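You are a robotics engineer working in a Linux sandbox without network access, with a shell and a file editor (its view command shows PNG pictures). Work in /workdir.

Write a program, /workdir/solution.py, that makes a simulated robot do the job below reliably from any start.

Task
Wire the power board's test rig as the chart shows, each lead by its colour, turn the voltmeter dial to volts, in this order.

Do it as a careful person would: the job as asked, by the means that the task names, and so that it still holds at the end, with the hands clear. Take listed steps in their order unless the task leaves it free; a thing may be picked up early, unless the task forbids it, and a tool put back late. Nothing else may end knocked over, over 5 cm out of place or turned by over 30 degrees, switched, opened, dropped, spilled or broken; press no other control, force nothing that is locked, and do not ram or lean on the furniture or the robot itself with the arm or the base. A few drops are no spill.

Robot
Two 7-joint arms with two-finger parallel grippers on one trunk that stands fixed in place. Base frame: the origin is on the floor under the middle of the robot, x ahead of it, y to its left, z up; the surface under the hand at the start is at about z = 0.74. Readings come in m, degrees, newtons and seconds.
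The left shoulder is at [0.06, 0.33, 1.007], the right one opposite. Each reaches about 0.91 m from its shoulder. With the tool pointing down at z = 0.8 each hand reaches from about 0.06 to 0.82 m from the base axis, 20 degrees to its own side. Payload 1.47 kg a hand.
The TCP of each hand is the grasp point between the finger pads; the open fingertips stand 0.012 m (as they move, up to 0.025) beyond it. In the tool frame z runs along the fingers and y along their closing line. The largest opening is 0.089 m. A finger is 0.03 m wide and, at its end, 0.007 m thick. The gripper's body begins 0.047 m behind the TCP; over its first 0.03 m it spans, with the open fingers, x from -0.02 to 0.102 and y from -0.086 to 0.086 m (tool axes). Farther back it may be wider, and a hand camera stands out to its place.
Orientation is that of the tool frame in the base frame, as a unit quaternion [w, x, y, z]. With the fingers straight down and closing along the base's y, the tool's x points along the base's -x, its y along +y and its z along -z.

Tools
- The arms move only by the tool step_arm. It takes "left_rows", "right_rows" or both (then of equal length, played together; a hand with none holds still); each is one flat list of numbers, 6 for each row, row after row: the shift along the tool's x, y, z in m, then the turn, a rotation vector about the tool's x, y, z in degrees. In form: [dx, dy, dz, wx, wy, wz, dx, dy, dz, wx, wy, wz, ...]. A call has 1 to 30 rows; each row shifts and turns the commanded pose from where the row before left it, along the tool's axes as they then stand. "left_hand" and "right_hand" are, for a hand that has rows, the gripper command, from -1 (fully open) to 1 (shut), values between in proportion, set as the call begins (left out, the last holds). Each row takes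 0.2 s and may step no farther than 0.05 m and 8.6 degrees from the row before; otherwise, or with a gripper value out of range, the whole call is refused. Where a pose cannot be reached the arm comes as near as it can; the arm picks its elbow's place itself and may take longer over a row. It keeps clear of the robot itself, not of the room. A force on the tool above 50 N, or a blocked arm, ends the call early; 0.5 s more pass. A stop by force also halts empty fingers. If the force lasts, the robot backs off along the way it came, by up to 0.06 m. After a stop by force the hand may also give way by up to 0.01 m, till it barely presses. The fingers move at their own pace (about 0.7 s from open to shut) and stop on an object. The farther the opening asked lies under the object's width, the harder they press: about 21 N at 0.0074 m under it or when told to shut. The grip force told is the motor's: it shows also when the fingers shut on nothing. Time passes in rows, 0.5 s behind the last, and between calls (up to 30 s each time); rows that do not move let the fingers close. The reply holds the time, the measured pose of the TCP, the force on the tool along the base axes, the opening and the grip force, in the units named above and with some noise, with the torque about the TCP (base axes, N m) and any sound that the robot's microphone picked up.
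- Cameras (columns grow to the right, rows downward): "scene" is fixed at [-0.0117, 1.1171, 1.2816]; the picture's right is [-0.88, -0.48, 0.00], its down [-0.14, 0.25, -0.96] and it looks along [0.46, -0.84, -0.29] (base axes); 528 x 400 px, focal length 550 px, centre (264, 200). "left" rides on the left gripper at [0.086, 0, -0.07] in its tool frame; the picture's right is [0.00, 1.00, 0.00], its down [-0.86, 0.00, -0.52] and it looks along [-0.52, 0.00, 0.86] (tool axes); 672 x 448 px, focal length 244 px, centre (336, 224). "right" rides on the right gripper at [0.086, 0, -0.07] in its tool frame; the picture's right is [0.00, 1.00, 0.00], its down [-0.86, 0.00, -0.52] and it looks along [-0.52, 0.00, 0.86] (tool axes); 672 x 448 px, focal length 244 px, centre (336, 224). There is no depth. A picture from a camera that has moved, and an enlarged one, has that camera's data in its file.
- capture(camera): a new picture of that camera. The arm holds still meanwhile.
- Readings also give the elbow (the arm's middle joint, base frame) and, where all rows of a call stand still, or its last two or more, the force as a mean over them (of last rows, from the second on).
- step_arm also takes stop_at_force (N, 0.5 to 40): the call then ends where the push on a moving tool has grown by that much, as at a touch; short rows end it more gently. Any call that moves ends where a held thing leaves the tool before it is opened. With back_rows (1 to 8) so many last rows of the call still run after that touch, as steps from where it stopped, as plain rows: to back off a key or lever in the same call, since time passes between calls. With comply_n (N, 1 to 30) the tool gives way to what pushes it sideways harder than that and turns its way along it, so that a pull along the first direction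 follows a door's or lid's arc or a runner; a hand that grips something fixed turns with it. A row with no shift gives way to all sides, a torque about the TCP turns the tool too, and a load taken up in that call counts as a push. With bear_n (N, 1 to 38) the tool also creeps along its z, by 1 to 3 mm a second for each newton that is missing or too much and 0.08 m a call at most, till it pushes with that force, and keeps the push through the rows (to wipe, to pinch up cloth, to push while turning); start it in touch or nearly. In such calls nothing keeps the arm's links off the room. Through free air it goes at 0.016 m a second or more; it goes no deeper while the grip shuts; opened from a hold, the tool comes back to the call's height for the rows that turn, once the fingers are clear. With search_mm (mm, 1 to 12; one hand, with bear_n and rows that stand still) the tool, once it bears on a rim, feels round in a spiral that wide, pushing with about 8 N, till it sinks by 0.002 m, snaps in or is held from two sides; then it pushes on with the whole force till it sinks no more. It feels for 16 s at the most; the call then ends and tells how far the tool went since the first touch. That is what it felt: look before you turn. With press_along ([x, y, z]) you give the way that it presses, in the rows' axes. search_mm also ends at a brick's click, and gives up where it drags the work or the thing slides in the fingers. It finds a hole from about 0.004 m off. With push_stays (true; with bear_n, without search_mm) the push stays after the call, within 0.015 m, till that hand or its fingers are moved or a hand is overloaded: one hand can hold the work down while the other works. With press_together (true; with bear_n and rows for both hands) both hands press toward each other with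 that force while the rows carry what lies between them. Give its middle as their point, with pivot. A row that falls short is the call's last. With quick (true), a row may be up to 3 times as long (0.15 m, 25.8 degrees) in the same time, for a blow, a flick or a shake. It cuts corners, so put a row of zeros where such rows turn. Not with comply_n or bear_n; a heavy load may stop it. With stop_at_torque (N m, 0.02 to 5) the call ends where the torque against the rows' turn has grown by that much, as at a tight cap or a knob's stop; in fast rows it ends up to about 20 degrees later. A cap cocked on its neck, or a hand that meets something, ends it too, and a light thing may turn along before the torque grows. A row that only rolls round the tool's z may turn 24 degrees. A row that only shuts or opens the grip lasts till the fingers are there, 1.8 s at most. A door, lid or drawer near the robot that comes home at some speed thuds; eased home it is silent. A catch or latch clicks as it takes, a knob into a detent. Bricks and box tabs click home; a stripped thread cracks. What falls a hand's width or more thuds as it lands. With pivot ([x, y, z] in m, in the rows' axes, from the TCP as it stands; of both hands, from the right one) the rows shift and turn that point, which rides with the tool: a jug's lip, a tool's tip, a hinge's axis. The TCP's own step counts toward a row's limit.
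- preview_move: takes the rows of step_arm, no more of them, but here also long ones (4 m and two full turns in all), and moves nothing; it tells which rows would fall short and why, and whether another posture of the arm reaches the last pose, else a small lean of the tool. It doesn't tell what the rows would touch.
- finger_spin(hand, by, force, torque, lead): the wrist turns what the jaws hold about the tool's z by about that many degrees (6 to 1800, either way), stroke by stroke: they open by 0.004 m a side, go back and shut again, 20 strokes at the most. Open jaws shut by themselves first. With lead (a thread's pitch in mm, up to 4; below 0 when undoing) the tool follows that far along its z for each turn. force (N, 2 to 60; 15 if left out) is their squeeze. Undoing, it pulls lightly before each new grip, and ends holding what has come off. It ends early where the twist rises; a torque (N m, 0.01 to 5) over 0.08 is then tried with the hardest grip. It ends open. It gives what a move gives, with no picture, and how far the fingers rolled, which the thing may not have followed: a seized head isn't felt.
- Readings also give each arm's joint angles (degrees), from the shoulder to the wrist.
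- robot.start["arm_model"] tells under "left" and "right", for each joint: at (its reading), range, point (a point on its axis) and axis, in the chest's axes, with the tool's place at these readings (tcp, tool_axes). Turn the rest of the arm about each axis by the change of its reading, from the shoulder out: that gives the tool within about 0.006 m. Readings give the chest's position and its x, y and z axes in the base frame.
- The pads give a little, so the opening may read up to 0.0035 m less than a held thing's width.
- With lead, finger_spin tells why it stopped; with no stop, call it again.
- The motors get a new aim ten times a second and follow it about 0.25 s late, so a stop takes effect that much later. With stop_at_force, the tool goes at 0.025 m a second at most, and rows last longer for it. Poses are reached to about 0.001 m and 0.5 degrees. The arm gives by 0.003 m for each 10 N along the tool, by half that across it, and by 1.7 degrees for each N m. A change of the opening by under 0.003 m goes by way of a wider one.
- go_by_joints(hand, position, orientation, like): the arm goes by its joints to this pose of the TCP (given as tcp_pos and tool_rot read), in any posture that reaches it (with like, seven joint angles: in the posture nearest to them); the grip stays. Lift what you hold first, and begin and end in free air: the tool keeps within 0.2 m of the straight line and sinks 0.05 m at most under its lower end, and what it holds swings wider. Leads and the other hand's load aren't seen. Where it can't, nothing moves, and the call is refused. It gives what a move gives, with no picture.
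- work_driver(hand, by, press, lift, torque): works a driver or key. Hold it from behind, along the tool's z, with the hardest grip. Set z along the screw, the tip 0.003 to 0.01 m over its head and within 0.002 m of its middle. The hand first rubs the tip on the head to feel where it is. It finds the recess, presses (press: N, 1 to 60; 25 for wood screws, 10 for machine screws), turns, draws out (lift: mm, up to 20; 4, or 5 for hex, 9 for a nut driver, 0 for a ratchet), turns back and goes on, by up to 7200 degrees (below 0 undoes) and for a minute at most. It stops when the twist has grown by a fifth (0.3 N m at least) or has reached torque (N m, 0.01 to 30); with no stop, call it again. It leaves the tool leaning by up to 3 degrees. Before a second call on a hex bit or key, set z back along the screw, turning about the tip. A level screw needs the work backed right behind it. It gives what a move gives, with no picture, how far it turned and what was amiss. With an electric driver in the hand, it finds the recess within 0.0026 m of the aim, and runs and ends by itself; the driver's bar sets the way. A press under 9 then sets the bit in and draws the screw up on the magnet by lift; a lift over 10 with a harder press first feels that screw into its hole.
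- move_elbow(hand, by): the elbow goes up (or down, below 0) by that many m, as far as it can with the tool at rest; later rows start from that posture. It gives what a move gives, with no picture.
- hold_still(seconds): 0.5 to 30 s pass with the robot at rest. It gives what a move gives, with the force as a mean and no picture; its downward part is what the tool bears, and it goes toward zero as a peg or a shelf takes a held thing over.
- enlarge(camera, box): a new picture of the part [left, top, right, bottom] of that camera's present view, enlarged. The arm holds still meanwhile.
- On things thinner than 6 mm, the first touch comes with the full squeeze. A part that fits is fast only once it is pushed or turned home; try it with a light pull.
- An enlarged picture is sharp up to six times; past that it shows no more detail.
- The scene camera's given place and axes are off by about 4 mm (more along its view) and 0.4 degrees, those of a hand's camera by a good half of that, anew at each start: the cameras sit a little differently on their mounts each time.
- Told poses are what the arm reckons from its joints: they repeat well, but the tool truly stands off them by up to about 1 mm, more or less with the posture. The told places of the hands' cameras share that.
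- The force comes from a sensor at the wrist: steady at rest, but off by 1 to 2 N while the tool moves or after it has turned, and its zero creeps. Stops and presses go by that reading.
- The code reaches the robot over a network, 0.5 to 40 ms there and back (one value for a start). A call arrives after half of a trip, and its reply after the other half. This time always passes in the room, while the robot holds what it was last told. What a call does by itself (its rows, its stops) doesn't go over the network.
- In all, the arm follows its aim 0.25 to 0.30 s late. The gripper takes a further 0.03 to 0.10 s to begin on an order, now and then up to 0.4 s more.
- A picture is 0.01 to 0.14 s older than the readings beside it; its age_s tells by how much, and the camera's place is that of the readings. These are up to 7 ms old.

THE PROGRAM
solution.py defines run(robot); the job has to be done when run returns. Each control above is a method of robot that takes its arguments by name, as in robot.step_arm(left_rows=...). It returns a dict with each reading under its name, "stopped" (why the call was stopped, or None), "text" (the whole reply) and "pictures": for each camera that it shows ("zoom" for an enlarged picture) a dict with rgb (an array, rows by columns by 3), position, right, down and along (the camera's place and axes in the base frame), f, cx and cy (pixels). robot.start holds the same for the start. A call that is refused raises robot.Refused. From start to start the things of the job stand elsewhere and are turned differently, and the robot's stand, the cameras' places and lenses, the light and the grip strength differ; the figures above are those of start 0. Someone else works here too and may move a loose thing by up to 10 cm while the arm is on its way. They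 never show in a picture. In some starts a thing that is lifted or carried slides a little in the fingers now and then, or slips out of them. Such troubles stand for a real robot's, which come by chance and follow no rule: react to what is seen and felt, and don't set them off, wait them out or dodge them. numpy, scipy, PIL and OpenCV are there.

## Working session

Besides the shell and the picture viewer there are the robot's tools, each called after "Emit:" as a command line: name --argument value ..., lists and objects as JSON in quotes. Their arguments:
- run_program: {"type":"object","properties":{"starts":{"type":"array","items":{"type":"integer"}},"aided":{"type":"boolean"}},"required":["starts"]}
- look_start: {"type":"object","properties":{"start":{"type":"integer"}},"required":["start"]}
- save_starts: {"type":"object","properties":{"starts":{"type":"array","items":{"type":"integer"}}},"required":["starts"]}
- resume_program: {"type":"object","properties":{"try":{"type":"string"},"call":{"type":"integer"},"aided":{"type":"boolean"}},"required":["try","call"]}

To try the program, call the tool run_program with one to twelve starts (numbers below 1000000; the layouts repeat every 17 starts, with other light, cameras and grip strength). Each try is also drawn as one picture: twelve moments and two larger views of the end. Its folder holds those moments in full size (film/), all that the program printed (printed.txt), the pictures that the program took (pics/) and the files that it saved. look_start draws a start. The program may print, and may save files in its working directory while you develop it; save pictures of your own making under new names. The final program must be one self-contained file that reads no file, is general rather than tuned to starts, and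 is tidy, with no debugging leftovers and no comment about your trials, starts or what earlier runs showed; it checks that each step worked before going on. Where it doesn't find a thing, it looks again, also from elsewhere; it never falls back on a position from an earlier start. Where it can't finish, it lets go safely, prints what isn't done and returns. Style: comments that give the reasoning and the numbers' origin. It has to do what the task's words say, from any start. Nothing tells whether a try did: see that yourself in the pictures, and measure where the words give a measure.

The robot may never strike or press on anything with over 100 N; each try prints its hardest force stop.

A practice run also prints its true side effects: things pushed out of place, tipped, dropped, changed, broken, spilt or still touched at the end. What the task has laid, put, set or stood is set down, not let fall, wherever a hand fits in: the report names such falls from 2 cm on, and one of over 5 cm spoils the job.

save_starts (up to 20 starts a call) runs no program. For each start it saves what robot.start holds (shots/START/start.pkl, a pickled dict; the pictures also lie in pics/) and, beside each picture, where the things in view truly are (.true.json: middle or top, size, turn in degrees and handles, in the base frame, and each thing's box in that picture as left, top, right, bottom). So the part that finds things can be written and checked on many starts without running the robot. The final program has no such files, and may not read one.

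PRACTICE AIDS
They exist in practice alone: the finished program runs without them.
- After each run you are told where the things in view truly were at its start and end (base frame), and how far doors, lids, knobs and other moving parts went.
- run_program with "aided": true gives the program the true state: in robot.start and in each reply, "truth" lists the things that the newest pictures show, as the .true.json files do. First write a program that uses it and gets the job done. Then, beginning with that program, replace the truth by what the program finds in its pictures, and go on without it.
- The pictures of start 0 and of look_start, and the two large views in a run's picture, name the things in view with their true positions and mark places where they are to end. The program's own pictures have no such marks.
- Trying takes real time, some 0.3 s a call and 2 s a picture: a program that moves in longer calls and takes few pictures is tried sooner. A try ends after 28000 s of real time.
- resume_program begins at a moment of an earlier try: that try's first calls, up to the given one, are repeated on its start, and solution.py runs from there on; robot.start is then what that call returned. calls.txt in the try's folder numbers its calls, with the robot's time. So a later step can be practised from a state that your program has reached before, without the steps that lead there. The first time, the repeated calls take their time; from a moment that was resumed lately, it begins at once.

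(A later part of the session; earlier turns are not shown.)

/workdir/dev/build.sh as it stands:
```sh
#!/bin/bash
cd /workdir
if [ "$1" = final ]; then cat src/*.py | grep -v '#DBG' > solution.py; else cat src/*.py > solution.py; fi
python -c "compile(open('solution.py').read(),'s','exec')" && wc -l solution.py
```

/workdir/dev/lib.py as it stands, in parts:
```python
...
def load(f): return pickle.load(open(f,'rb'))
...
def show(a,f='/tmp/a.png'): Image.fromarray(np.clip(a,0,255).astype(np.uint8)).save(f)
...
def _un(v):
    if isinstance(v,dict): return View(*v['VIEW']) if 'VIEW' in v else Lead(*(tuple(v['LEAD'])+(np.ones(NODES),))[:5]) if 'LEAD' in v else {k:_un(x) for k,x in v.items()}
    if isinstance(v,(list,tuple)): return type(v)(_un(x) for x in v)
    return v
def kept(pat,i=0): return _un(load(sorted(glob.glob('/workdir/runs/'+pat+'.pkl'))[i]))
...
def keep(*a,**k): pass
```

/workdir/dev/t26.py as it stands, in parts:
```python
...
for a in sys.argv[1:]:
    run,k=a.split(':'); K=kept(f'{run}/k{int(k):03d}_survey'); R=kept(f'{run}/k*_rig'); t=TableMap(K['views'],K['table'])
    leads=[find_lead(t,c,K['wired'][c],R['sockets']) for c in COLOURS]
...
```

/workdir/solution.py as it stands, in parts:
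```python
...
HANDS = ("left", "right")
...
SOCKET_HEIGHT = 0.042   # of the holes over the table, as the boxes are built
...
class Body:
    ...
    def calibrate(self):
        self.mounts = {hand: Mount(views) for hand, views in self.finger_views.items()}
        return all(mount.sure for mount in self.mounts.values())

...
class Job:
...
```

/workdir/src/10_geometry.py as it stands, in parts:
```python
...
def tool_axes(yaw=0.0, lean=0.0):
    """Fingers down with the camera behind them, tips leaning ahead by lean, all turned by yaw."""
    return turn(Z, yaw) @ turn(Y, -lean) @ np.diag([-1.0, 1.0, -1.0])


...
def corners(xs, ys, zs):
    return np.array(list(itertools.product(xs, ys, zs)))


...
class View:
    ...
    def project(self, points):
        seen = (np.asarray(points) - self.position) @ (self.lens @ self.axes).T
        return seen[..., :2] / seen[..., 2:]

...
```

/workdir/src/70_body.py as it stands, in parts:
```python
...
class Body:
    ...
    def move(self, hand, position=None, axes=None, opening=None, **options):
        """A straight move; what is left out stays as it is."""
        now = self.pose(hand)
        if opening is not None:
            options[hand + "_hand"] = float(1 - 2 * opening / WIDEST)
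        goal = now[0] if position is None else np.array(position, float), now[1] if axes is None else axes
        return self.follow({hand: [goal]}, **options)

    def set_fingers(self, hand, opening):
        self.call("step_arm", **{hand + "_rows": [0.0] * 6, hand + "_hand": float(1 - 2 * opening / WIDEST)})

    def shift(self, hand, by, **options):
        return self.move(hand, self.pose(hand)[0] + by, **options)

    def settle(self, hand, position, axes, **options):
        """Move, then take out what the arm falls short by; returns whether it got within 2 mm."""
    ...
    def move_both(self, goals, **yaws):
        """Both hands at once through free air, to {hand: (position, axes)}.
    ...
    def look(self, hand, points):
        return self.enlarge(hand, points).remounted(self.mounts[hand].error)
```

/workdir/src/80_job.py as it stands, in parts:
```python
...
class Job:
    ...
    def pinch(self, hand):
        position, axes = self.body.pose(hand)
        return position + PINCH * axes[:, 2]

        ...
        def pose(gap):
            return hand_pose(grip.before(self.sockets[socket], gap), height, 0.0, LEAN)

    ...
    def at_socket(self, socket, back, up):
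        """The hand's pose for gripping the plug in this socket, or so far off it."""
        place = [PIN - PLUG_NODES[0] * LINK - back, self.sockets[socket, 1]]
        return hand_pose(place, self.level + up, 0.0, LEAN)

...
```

View /tmp/a.png

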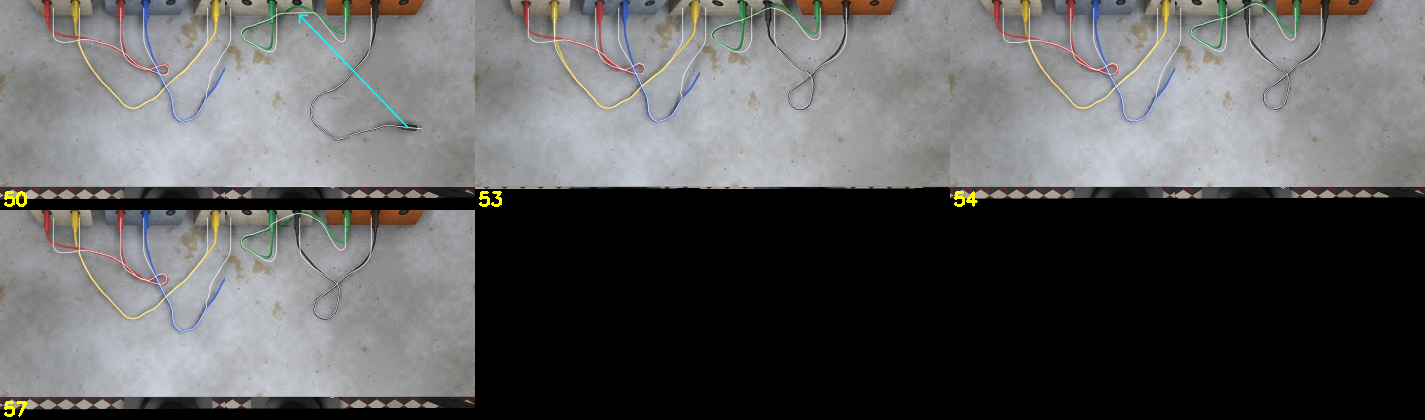

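```bash
cd /workdir && ls runs/021_start55 runs/021_start55/film; ls runs/021_start55/pics | wc -l; cat dev/t27.py dev/seq.py dev/resume.py dev/base.py; tail -30 runs/021_start55/calls.txt | cut -c1-150
```

```text
runs/021_start55:
calls.txt
film
film.png
k001_rig.pkl
k002_chart.pkl
k003_chart.pkl
k004_chart.pkl
k005_survey.pkl
k006_wire.pkl
k007_close.pkl
k008_survey.pkl
k009_wire.pkl
k010_close.pkl
k011_survey.pkl
k012_wire.pkl
k013_close.pkl
k014_survey.pkl
k015_wire.pkl
k016_close.pkl
k017_survey.pkl
k018_wire.pkl
k019_close.pkl
k020_survey.pkl
k021_shift.pkl
k022_close.pkl
k023_survey.pkl
k024_wire.pkl
k025_close.pkl
k026_survey.pkl
k027_shift.pkl
k028_close.pkl
k029_survey.pkl
k030_shift.pkl
k031_close.pkl
k032_survey.pkl
k033_wire.pkl
k034_close.pkl
k035_survey.pkl
k036_wire.pkl
k037_close.pkl
k038_survey.pkl
k039_wire.pkl
k040_close.pkl
k041_survey.pkl
k042_wire.pkl
k043_close.pkl
k044_survey.pkl
k045_shift.pkl
k046_close.pkl
k047_survey.pkl
k048_wire.pkl
k049_close.pkl
k050_survey.pkl
k051_wire.pkl
k052_close.pkl
k053_survey.pkl
k054_survey.pkl
k055_dial.pkl
k056_dial.pkl
k057_survey.pkl
log.txt
pics
printed.txt
solution.py

runs/021_start55/film:
00_0s.png
01_44s.png
02_74s.png
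03_133s.png
04_204s.png
05_303s.png
06_398s.png
07_550s.png
08_773s.png
09_1023s.png
10_1137s.png
11_1300s.png
148
exec(open('dev/lib.py').read())
ims=[]
for a in sys.argv[1:]:
    run,k=a.split(':'); K=kept(f'{run}/k{int(k):03d}_close'); v=K['view']; im=v.rgb.copy()
    cv2.putText(im,a[4:],(5,30),0,1,(255,255,0),2); ims.append(cv2.resize(im,None,fx=.7,fy=.7,interpolation=cv2.INTER_AREA))
while len(ims)%3: ims.append(ims[0]*0)
show(np.vstack([np.hstack(ims[i:i+3]) for i in range(0,len(ims),3)]))
# seq.py run first last : surveys with traced chains (thin), the op and what was foreseen (dashed)
exec(open('dev/lib.py').read())
run,a,b=sys.argv[1],int(sys.argv[2]),int(sys.argv[3]); sc=float(sys.argv[4]) if len(sys.argv)>4 else .5
fs=sorted(glob.glob(f'runs/{run}/k*.pkl')); R=kept(f'{run}/k*_rig'); ims=[]
def flatmap(views,h):
    out=None
    for v in views:
        f,seen=v.flatten(np.r_[0.03,0.65,h+.004],-Y*.001,-X*.001,(1300,420)); f=f/np.median(f[seen],0)*150
        if out is None: out=f*seen[...,None]
        else: m=seen.copy(); m[:,:650]=False; out[m]=f[m]
    return np.clip(out,0,255).astype(np.uint8).copy()
px=lambda p:np.round((np.array([0.03,.65])-p)[...,::-1]*1000*8).astype(np.int32)
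for i,f in enumerate(fs):
    n=int(f.split('/')[-1][1:4])
    if not(a<=n<=b and 'survey' in f): continue
    K=_un(load(f)); im=flatmap(K['views'],K['table'])
    for l in K['leads']: cv2.polylines(im,[px(l.chain)],False,(255,255,255),1,cv2.LINE_AA,3)
    for g in fs[i+1:i+3]:
        if 'survey' in g: break
        O=_un(load(g))
        if 'shift' in g:
            for p in O['foreseen']: cv2.circle(im,tuple(map(int,px(p))),20,(255,0,255),-1,cv2.LINE_AA,3)
            cv2.arrowedLine(im,tuple(map(int,px(O['place']))),tuple(map(int,px(O['way'][-1,:2]))),(0,255,255),2,cv2.LINE_AA,3)
        if 'wire' in g: cv2.arrowedLine(im,tuple(map(int,px(O['lead'].chain[3]))),tuple(map(int,px(R['sockets'][O['socket'],:2]))),(0,255,255),2,cv2.LINE_AA,3,.05)
    im=cv2.resize(im[:,200:1150],None,fx=sc,fy=sc,interpolation=cv2.INTER_AREA); cv2.putText(im,str(n),(3,im.shape[0]-5),0,.6,(255,255,0),2); ims.append(im)
c=3 if sc<=.5 else 2 if sc<=.75 else 1
while len(ims)%c: ims.append(ims[0]*0)
show(np.vstack([np.hstack(ims[i:i+c]) for i in range(0,len(ims),c)]))
# resume.py run : build solution.py with the rig of that run injected (practice only)
import os; os.system('sh dev/build.sh')
exec(open('dev/lib.py').read())
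R=kept(sys.argv[1]+'/k*_rig'); A=lambda v:f'np.array({np.asarray(v).tolist()})'
open('solution.py','a').write(f'''
def _rig(self):
    b=self.body; b.calibrate()
    b.mounts["left"].error={A(R['errors']['left'])}; b.mounts["right"].error={A(R['errors']['right'])}
    b.origin={A(R['origin'])}; b.axes={A(R['axes'])}; self.sockets={A(R['sockets'])}
    self.level=self.sockets[:,2].mean(); self.table=self.level-SOCKET_HEIGHT; self.entered=dict.fromkeys([0,1,2,3,5,6,8,9,10,11],True)
Job.find_rig=_rig
Job.read_wiring=lambda self: dict(red=(2,0),yellow=(1,5),green=(8,10),blue=(3,6),black=(9,11))
Job.turn_dial=lambda self: None
''')
import numpy as np, cv2, pickle, time
from scipy.spatial.transform import Rotation as Rot
def q2R(q): return Rot.from_quat([q[1],q[2],q[3],q[0]]).as_matrix()
def R2q(R):
    q=Rot.from_matrix(R).as_quat(); return [q[3],q[0],q[1],q[2]]
DOWN=np.diag([-1.,1,-1])
def G(w): return 1-2*w/0.0887
def toolR(yaw=0,lean=0):
    return Rot.from_euler('z',yaw,degrees=True).as_matrix()@Rot.from_euler('y',-lean,degrees=True).as_matrix()@DOWN
LOG=open('log.txt','w')
def log(*a): print(*a,file=LOG,flush=True)
class Bot:
    def __init__(s,robot):
        s.r=robot; s.last=robot.start; s.cmd={h:s.pose(h) for h in ('left','right')}
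    def pose(s,h): return np.array(s.last[h+'_tcp_pos']),q2R(s.last[h+'_tool_rot'])
    def rows(s,p0,R0,p1,R1,step=0.04,astep=8):
        rv=Rot.from_matrix(R0.T@R1).as_rotvec()
        n=int(max(1,np.ceil(np.linalg.norm(p1-p0)/step),np.ceil(np.degrees(np.linalg.norm(rv))/astep)))
        out=[];R=R0
        for i in range(n):
            out.append(list(R.T@(p1-p0)/n)+list(np.degrees(rv)/n)); R=R@Rot.from_rotvec(rv/n).as_matrix()
        return out
    def rep(s,h,tag=''):
        p,R=s.pose(h); pc,Rc=s.cmd[h]
        extra=[l for l in s.last['text'].split('\n') if not l.startswith(('time','left_','right_','chest','left j','right j','stops so'))]
        log(tag,h[0],'cmd',np.round(pc,4),'err',np.round((p-pc)*1000,1),np.round(np.degrees(Rot.from_matrix(R@Rc.T).as_rotvec()),1),'F',s.last[h+'_contact_force'],'op',s.last[h+'_opening'],s.last[h+'_gripper_force'],'t',s.last['time'],extra or '')
    def move(s,h,p=None,R=None,grip=None,step=0.04,still=0,**kw):
        p0,R0=s.cmd[h]
        if R is None: R=R0
        p=p0 if p is None else np.array(p,float)
        rows=s.rows(p0,R0,p,R,step)+[[0]*6]*still
        while rows:
            a={h+'_rows':[float(x) for r in rows[:30] for x in r]}; rows=rows[30:]
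            if grip is not None: a[h+'_hand']=grip
            s.last=s.r.step_arm(**a,**kw)
            if s.last['stopped']: break
        s.cmd[h]=(p,R); s.rep(h,'mv')
        if s.last['stopped'] or 'bear_n' in kw: s.cmd[h]=s.pose(h)
        return s.last
    def hold(s,h,t):
        s.last=s.r.hold_still(seconds=t); s.rep(h,'hold')
    def snap(s,cam,name,box=None):
        r=s.r.capture(camera=cam) if box is None else s.r.enlarge(camera=cam,box=box)
        pic=r['pictures']['zoom' if box is not None else cam]
        d={k:v for k,v in r.items() if k!='pictures'}
        pickle.dump((dict(pic),d),open(name+'.pkl','wb'))
        s.truth=r.get('truth')
        return pic
    def both(s,tl,tr,grip=None,still=2):
        rr={h:s.rows(*s.cmd[h],np.array(t[0],float),t[1]) for h,t in (('left',tl),('right',tr))}
        n=max(len(r) for r in rr.values())+still
        a={h+'_rows':[float(x) for r in (rr[h]+[[0]*6]*n)[:n] for x in r] for h in rr}
        if grip is not None: a.update(left_hand=grip,right_hand=grip)
        s.last=s.r.step_arm(**a)
        s.cmd={'left':(np.array(tl[0],float),tl[1]),'right':(np.array(tr[0],float),tr[1])}
        s.rep('left');s.rep('right')
471 1252.0 s step_arm
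472 1253.0 s step_arm
473 1256.2 s step_arm
474 1257.4 s step_arm
475 1258.4 s step_arm
476 1260.6 s step_arm
477 1266.1 s step_arm
478 1268.1 s step_arm
479 1268.1 s enlarge
480 1268.1 s enlarge
481 1272.6 s step_arm
482 1274.0 s step_arm
483 1274.0 s enlarge
484 1275.4 s step_arm
485 1275.5 s enlarge
486 1277.0 s step_arm
487 1278.8 s step_arm
488 1280.7 s step_arm
489 1282.5 s step_arm
490 1285.6 s step_arm
491 1286.6 s step_arm
492 1290.8 s step_arm
493 1294.0 s step_arm
494 1294.0 s enlarge
495 1295.4 s step_arm
496 1295.4 s enlarge
497 1297.9 s step_arm
498 1299.8 s go_by_joints
499 1299.9 s enlarge
500 1299.9 s enlarge
```

```bash
cd /workdir && export OMP_NUM_THREADS=1 && cat dev/lib.py && cat > dev/t28.py <<'E'
# t28.py socket run:k ... : raw survey crops round a socket
exec(open('dev/lib.py').read())
ims=[]; s=int(sys.argv[1])
for a in sys.argv[2:]:
    run,k=a.split(':'); K=kept(f'{run}/k{int(k):03d}_survey'); R=kept(f'{run}/k*_rig'); S=R['sockets'][s]
    v=min(K['views'],key=lambda v:abs(v.position[1]-S[1])); c=v.project(S-[.02,0,0]); 
    im=cv2.getRectSubPix(v.rgb,(200,130),tuple(map(float,c))); im=cv2.resize(im,None,fx=2.3,fy=2.3,interpolation=cv2.INTER_CUBIC)
    cv2.putText(im,a[4:],(5,20),0,.6,(255,255,0),2); ims.append(im)
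while len(ims)%3: ims.append(ims[0]*0)
show(np.vstack([np.hstack(ims[i:i+3]) for i in range(0,len(ims),3)]))
E
python dev/t28.py 9 021_start55:35 021_start55:38 021_start55:41 021_start55:50 021_start55:53 021_start55:57
```

```text
import sys,pickle,time,re,glob,json
from PIL import Image
def load(f): return pickle.load(open(f,'rb'))
for _f in sorted(glob.glob('/workdir/src/*.py')): exec(compile(open(_f).read(),_f,'exec'))
S7=[0,2,3,5,6,8,10,11,13,15]
def toolview(pic,h):
    a=np.array([[0,1,0],[-.8560,0,-.5170],[-.5170,0,.8560]])
    v=View.of(pic); return View(v.rgb,np.array([0.086,0.0003,-0.0704] if h=='l' else [0.0854,0.0004,-0.0696]),Rotation.from_matrix(a).as_matrix(),v.lens)
def cal7(s,h): return Mount([toolview(load(f'runs/007_start{s}/{n}{h}.pkl')[0],h) for n in 'ABCK'])
def show(a,f='/tmp/a.png'): Image.fromarray(np.clip(a,0,255).astype(np.uint8)).save(f)
OFFS=np.array([.661,.609,.526,.480,.434,.352,.306,.260,.214,.168,.076,.024,-.028])
def dial_of(s): return np.array([t for t in json.load(open(f'/workdir/shots/{s%17}/pics/000_scene.true.json'))['things']+json.load(open(f'/workdir/shots/{s%17}/pics/000_right.true.json'))['things'] if 'dial' in t['name']][0]['centre'])
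PAL=np.array([[230,40,40],[240,210,0],[30,170,60],[50,100,230],[0,0,0],[90,90,90],[225,225,225]],np.uint8)
def draw(table,leads,extra=(),scale=1):
    im=PAL[table.labels].copy(); im=(im*0.5+112).astype(np.uint8)
    im=cv2.resize(im,None,fx=scale,fy=scale,interpolation=cv2.INTER_NEAREST)
    def px(p): return np.round(((map_pixels(p)[...,::-1]+.5)*scale-.5)*8).astype(np.int32)
    for l in list(leads)+list(extra):
        if l is None: continue
        c=tuple(int(x) for x in PAL[COLOURS.index(l.colour)]*0.8)
        cv2.polylines(im,[px(l.chain)],False,c,1,cv2.LINE_AA,3)
        for k in (0,-1): cv2.circle(im,tuple(int(x) for x in px(l.chain[k])),20,(255,0,255) if l.found[k] else (0,255,255),-1,cv2.LINE_AA,3)
    return im
SOCK=np.array([[0,f-.3165,0.782] for f in OFFS])
def _un(v):
    if isinstance(v,dict): return View(*v['VIEW']) if 'VIEW' in v else Lead(*(tuple(v['LEAD'])+(np.ones(NODES),))[:5]) if 'LEAD' in v else {k:_un(x) for k,x in v.items()}
    if isinstance(v,(list,tuple)): return type(v)(_un(x) for x in v)
    return v
def kept(pat,i=0): return _un(load(sorted(glob.glob('/workdir/runs/'+pat+'.pkl'))[i]))
def note(*a): print(*a)
def keep(*a,**k): pass
```

View /tmp/a.png

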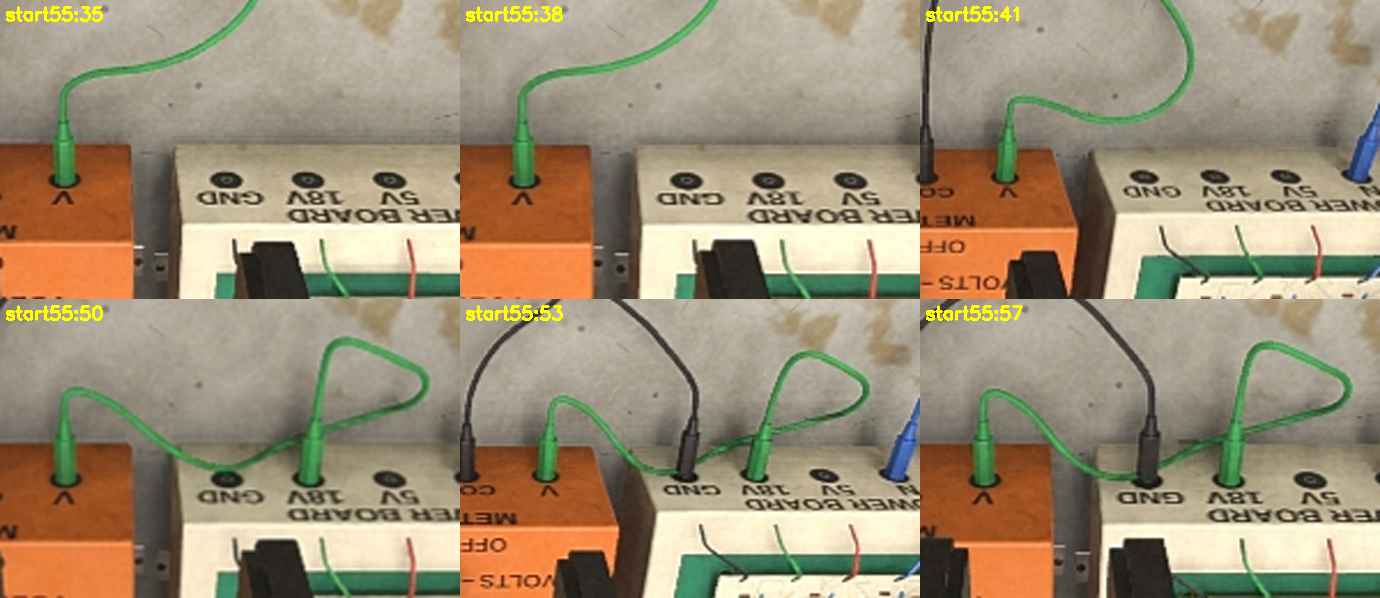

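```bash
cd /workdir && export OMP_NUM_THREADS=1 && grep -nE " (66[89]|67[0-9]|68[0-9]|69[0-9])\.[0-9] s" runs/021_start55/calls.txt; head -3 runs/021_start55/calls.txt; grep -n "^  depth\|^WIRE green\|^keep.*close" runs/021_start70/log.txt | head -40
cat > dev/exp.py <<'E'
# exp.py run body.py : solution.py = debug build + that run's rig + an experiment (practice only)
import os; os.system('sh dev/build.sh')
exec(open('dev/lib.py').read())
R=kept(sys.argv[1]+'/k*_rig'); A=lambda v:f'np.array({np.asarray(v).tolist()})'
open('solution.py','a').write(f'''
def setup(robot):
    r=dict(robot.start); r["pictures"]={{h: robot.capture(camera=h)["pictures"][h] for h in HANDS}}; robot.start=r
    self=Job(robot); b=self.body; b.calibrate()
    b.mounts["left"].error={A(R['errors']['left'])}; b.mounts["right"].error={A(R['errors']['right'])}
    b.origin={A(R['origin'])}; b.axes={A(R['axes'])}; self.sockets={A(R['sockets'])}
    self.level=self.sockets[:,2].mean(); self.table=self.level-SOCKET_HEIGHT
    self.wiring=dict(red=(2,0),yellow=(1,5),green=(8,10),blue=(3,6),black=(9,11))
    return self
'''+open(sys.argv[2]).read())
E
cat src/20_calibrate.py
```

```text
278:278 668.9 s step_arm
279:279 669.7 s step_arm
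280:280 670.7 s step_arm
281:281 689.6 s step_arm
282:282 691.4 s step_arm
283:283 693.6 s step_arm
284:284 698.3 s step_arm
1 1.8 s go_by_joints
2 3.3 s go_by_joints
3 4.3 s step_arm
25:keep k005_close
36:  depth [-2.6  0.1  2.6] True
52:keep k008_close
65:  depth [-3.2 -0.6 -0.5] True
81:keep k011_close
94:  depth [-2.3 -0.1  2.6] True
112:keep k014_close
124:  depth [-0.3 -0.   1.9] True
140:keep k017_close
167:keep k020_close
178:  depth [-1.7  0.   2.7] True
189:WIRE green 10 left [-0.156  0.089] 152 0.07
195:keep k023_close
209:  depth [1.4 0.4 0.2] True
228:keep k026_close
255:keep k029_close
266:  depth [0.6 0.  0.8] True
285:keep k032_close
314:keep k035_close
327:  depth [-3.2 -0.1  3.8] True
338:WIRE green 8 right [-0.174 -0.228] -153 0.09
344:keep k038_close
359:  depth [-1.5 -2.9  0.9] False
376:WIRE green 8 right [-0.167 -0.234] -106 0.32
381:keep k041_close
394:  depth [ 7.1 -1.5 -6.3] False
411:WIRE green 8 right [-0.168 -0.234] -76 0.55
418:keep k044_close
438:WIRE green 8 right [-0.128 -0.28 ] -55 0.03
443:keep k047_close
459:  depth [-1.4 -3.4  2.3] False
476:WIRE green 8 right [-0.132 -0.277] -54 0.3
482:keep k050_close
495:  depth [ 6.4 -7.6  7.3] False
512:WIRE green 8 right [-0.126 -0.276] -56 0.55
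519:keep k053_close
563:WIRE green 10 right [-0.244 -0.261] -30 0.02
568:keep k058_close
582:  depth [-12.6  -3.1  17.4] False
597:WIRE green 10 left [-0.278 -0.013] 62 0.39


# ---------------------------------------------------------------- camera mounts

# Straight edges of the wide open +y finger that the hand's camera sees against the background, in
# the tool frame, as measured on the gripper: its end, the pad's end, the pad's far side, its back.
FINGER_EDGES = np.array([
    [[0.01387, 0.05190, 0.01174], [0.01387, 0.04790, 0.01174]],
    [[0.00900, 0.04458, 0.01042], [-0.01100, 0.04458, 0.01042]],
    [[-0.01404, 0.04442, 0.00600], [-0.01404, 0.04442, -0.02200]],
    [[0.01387, 0.05305, -0.00400], [0.01387, 0.05305, 0.00900]]])
MOUNT_SPREAD = np.array([0.004] * 3 + [np.radians(0.2)] * 3)    # how far a camera may sit off


class Mount:
    """How a hand's camera sits off its told place, from views of its own fingers (tool frame).

    The fingers are black, so the brightest of several pictures shows them on a clean ground."""

    def __init__(self, views):
        grey = np.max([v.rgb.max(2) for v in views], 0).astype(float)
        self.told = View(grey, np.mean([v.position for v in views], 0), views[0].axes, views[0].lens)
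        edges = np.concatenate([FINGER_EDGES, FINGER_EDGES[:, ::-1] * [1, -1, 1]])
        self.points = np.linspace(edges[:, 0], edges[:, 1], 10, axis=1).reshape(-1, 3)
        along = unit(self.told.project(edges[:, 1]) - self.told.project(edges[:, 0]))
        self.outward = out = np.repeat(along[:, ::-1] * [-1, 1], 10, axis=0)

        def brightness(pixels):
            return ndimage.map_coordinates(grey, [pixels[..., 1], pixels[..., 0]], order=1, mode="nearest")

        # A first shift: the one that puts dark inside the outline and bright outside it.
        shifts = np.array(list(itertools.product(np.arange(-0.014, 0.0141, 0.001), repeat=3)))
        pixels = self.told.project(self.points - (shifts @ self.told.axes)[:, None])
        contrast = np.log((brightness(pixels + 2 * out) + 20) / (brightness(pixels - 2 * out) + 20))
        self.error = np.r_[shifts[contrast.mean(1).argmax()], 0, 0, 0]
        for reach in (4.0, 2.5):
            pixels, steps = self.camera().project(self.points), np.linspace(-reach, reach, 33)
            rise = np.diff(brightness(pixels[:, None] + steps[:, None] * out[:, None]), axis=1)
            rise = np.maximum(rise, 0) ** 3 + 1e-9
            self.found = pixels + out * (rise @ (steps[1:] + steps[:-1]) / 2 / rise.sum(1))[:, None]
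            fit = optimize.least_squares(self.misfit, self.error, x_scale=MOUNT_SPREAD, loss="soft_l1")
            self.error = fit.x
        self.sure = np.median(np.abs(fit.fun)) < 0.6

    def camera(self):
        return self.told.remounted(self.error)

    def misfit(self, error):
        off = ((self.told.remounted(error).project(self.points) - self.found) * self.outward).sum(1)
        # Blur and gamma move all edges outward alike, and the ten points of an edge share its error.
        return np.r_[(off - np.median(off)) / 0.7, error / MOUNT_SPREAD]
```

```bash
cd /workdir && export OMP_NUM_THREADS=1 && cat > dev/e1.py <<'E'
def run(robot):
    j=setup(robot); b=j.body; S=j.sockets[9]; n=[0]
    def snap(tag):
        v=b.look("left", S+corners([-.075,.015],[0],[-.02,.02])); keep("side",view=v,tag=tag,pose=b.pose("right"))
    def own(tag):
        p=j.pinch("right"); v=b.look("right", p+corners([-.03,.045],[-.02,.02],[0])); keep("own",view=v,tag=tag,pose=b.pose("right"))
    b.move_both({"left":(np.array([-.05,S[1]+.22,j.table+.3]),tool_axes(-90,0))},left=-90)
    b.settle("left",np.array([-.05,S[1]+.16,j.table+.14]),tool_axes(-80,35),step=.02,stop_at_force=5)
    snap("before"); own("before")
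    p0,R=b.pose("right")
    b.move("right",p0+[.015,0,0],R,step=.002,stop_at_force=9); snap("8 in")
    b.move("right",p0+[.019,0,0],R,step=.001,stop_at_force=25,still=2); snap("12 in")
    b.move("right",p0+[.033,0,0],R,step=.001,stop_at_force=18); snap("stop"); own("stop")
    b.set_fingers("right",.02); snap("open")
    b.settle("right",*j.at_socket(9,.001,.001),step=.004); b.set_fingers("right",0); snap("regrip")
    b.shift("right",.016*X,step=.001,stop_at_force=16); snap("pressed")
E
python dev/exp.py 021_start55 dev/e1.py
```

```text
1831 solution.py
```

Emit:
resume_program --try "021_start55" --call 282

```text
start 55: the program ran to its end; ended at 712 s after 22 calls; force stops 0; side effects: rig black b is still touched; picture: runs/022_start55/film.png
truly, at the start (base frame, m): red test lead middle [0.337, 0.085, 0.743]; red test plug middle [0.457, 0.139, 0.746], turned 102.0 degrees; red test plug middle [0.467, 0.083, 0.746], turned 99.0 degrees; yellow test lead middle [0.315, 0.359, 0.743]; yellow test plug middle [0.445, 0.346, 0.746], turned 72.0 degrees; yellow test plug middle [0.428, 0.292, 0.746], turned 72.0 degrees; blue test lead middle [0.336, -0.231, 0.743]; blue test plug middle [0.429, -0.139, 0.746], turned 122.0 degrees; blue test plug middle [0.459, -0.187, 0.746], turned 120.0 degrees; green test lead middle [0.34, 0.005, 0.743]; green test plug middle [0.471, -0.002, 0.746], turned 78.0 degrees; green test plug middle [0.455, -0.056, 0.746], turned 76.0 degrees; black test lead middle [0.368, -0.241, 0.745]; black test plug middle [0.488, -0.294, 0.746], turned 54.0 degrees; black test plug middle [0.454, -0.339, 0.746], turned 53.0 degrees; voltmeter dial middle [0.585, -0.285, 0.848], turned to 0.0 degrees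 (shut 0.0, open 120.0)
truly, at the end (base frame, m): red test lead middle [0.46, 0.242, 0.766]; red test plug middle [0.533, 0.376, 0.782], turned 92.0 degrees; red test plug middle [0.532, 0.241, 0.782], turned 90.0 degrees; yellow test lead middle [0.425, 0.202, 0.759]; yellow test plug middle [0.533, 0.324, 0.782], turned 90.0 degrees; yellow test plug middle [0.533, 0.067, 0.782], turned 90.0 degrees; blue test lead middle [0.415, 0.108, 0.762]; blue test plug middle [0.533, 0.021, 0.782], turned -90.0 degrees; blue test plug middle [0.533, 0.195, 0.782], turned -90.0 degrees; green test lead middle [0.462, -0.151, 0.763]; green test plug middle [0.533, -0.208, 0.782], turned 90.0 degrees; green test plug middle [0.408, -0.243, 0.746], turned -135.0 degrees; black test lead middle [0.427, -0.177, 0.764]; black test plug middle [0.533, -0.26, 0.782], turned 90.0 degrees; black test plug middle [0.53, -0.117, 0.781], turned 91.0 degrees; voltmeter dial middle [0.585, -0.285, 0.848], turned to 0.0 degrees (shut 0.0, open 120.0)
truly, parts that move: voltmeter dial turns from 0 (shut) to 120 (open) degrees: 0 at the start, 0 to 0 on the way, 0 at the end
```

```bash
cd /workdir && export OMP_NUM_THREADS=1 && cat runs/022_start55/log.txt | sed -e 's/ j\[[^]]*\]//' | cut -c1-130; cat > dev/t29.py <<'E'
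exec(open('dev/lib.py').read())
ims=[]
for f in sorted(glob.glob(f'runs/{sys.argv[1]}/k*_side.pkl')+glob.glob(f'runs/{sys.argv[1]}/k*_own.pkl')):
    K=_un(load(f)); im=K['view'].rgb.copy(); cv2.putText(im,K['tag'],(5,30),0,1,(255,255,0),2); ims.append(cv2.resize(im,None,fx=.75,fy=.75,interpolation=cv2.INTER_AREA))
while len(ims)%3: ims.append(ims[0]*0)
show(np.vstack([np.hstack(ims[i:i+3]) for i in range(0,len(ims),3)]))
E
python dev/t29.py 022_start55
```

```text
  695.2 l [-76.8 124.5 308.8] yaw -76 F[0.3, -0.5, -0.1] o32.4 left hand out of reach, approached as far as the arm can: row 11 (r
  696.2 l [-76.2 120.6 299.8] yaw -76 F[0.0, 0.2, 0.0] o32.4 left hand out of reach, approached as far as the arm can: row 1 (row 
  697.2 l [-74.8 116.  289.7] yaw -75 F[-0.3, 0.1, 0.4] o32.4 left hand out of reach, approached as far as the arm can: row 1 (row
  698.0 l [-74.5 112.8 284.1] yaw -75 F[-0.2, -0.3, -0.3] o32.4 left hand out of reach, approached as far as the arm can: row 1 (r
keep k001_side
keep k002_own
  700.3 r [ -36.8 -148.7   62. ] yaw 0 F[-2.5, -0.4, 1.0] o12.0 
keep k003_side
  702.5 r [ -31.6 -148.5   63.5] yaw 0 F[-3.3, 0.3, 0.7] o12.0 
keep k004_side
  706.0 r [ -25.8 -148.5   61.5] yaw 0 F[1.6, 2.5, -3.2] o12.0 stopped in row 14 : changed by as much as was asked; the commanded 
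keep k005_side
keep k006_own
  707.6 r [ -25.3 -149.5   62.9] yaw -0 F[-0.1, 0.0, -0.2] o19.6 
keep k007_side
  708.8 r [ -24.3 -149.5   62.6] yaw 0 F[-0.2, -0.1, 0.1] o19.6 
  709.8 r [ -24.8 -148.6   62.8] yaw 0 F[-0.7, 2.5, 0.1] o12.0 
keep k008_side
  712.1 r [ -24.3 -148.6   62.5] yaw 1 F[-0.7, 0.7, -0.1] o12.0 stopped in row 9 : changed by as much as was asked; the commanded 
keep k009_side
```

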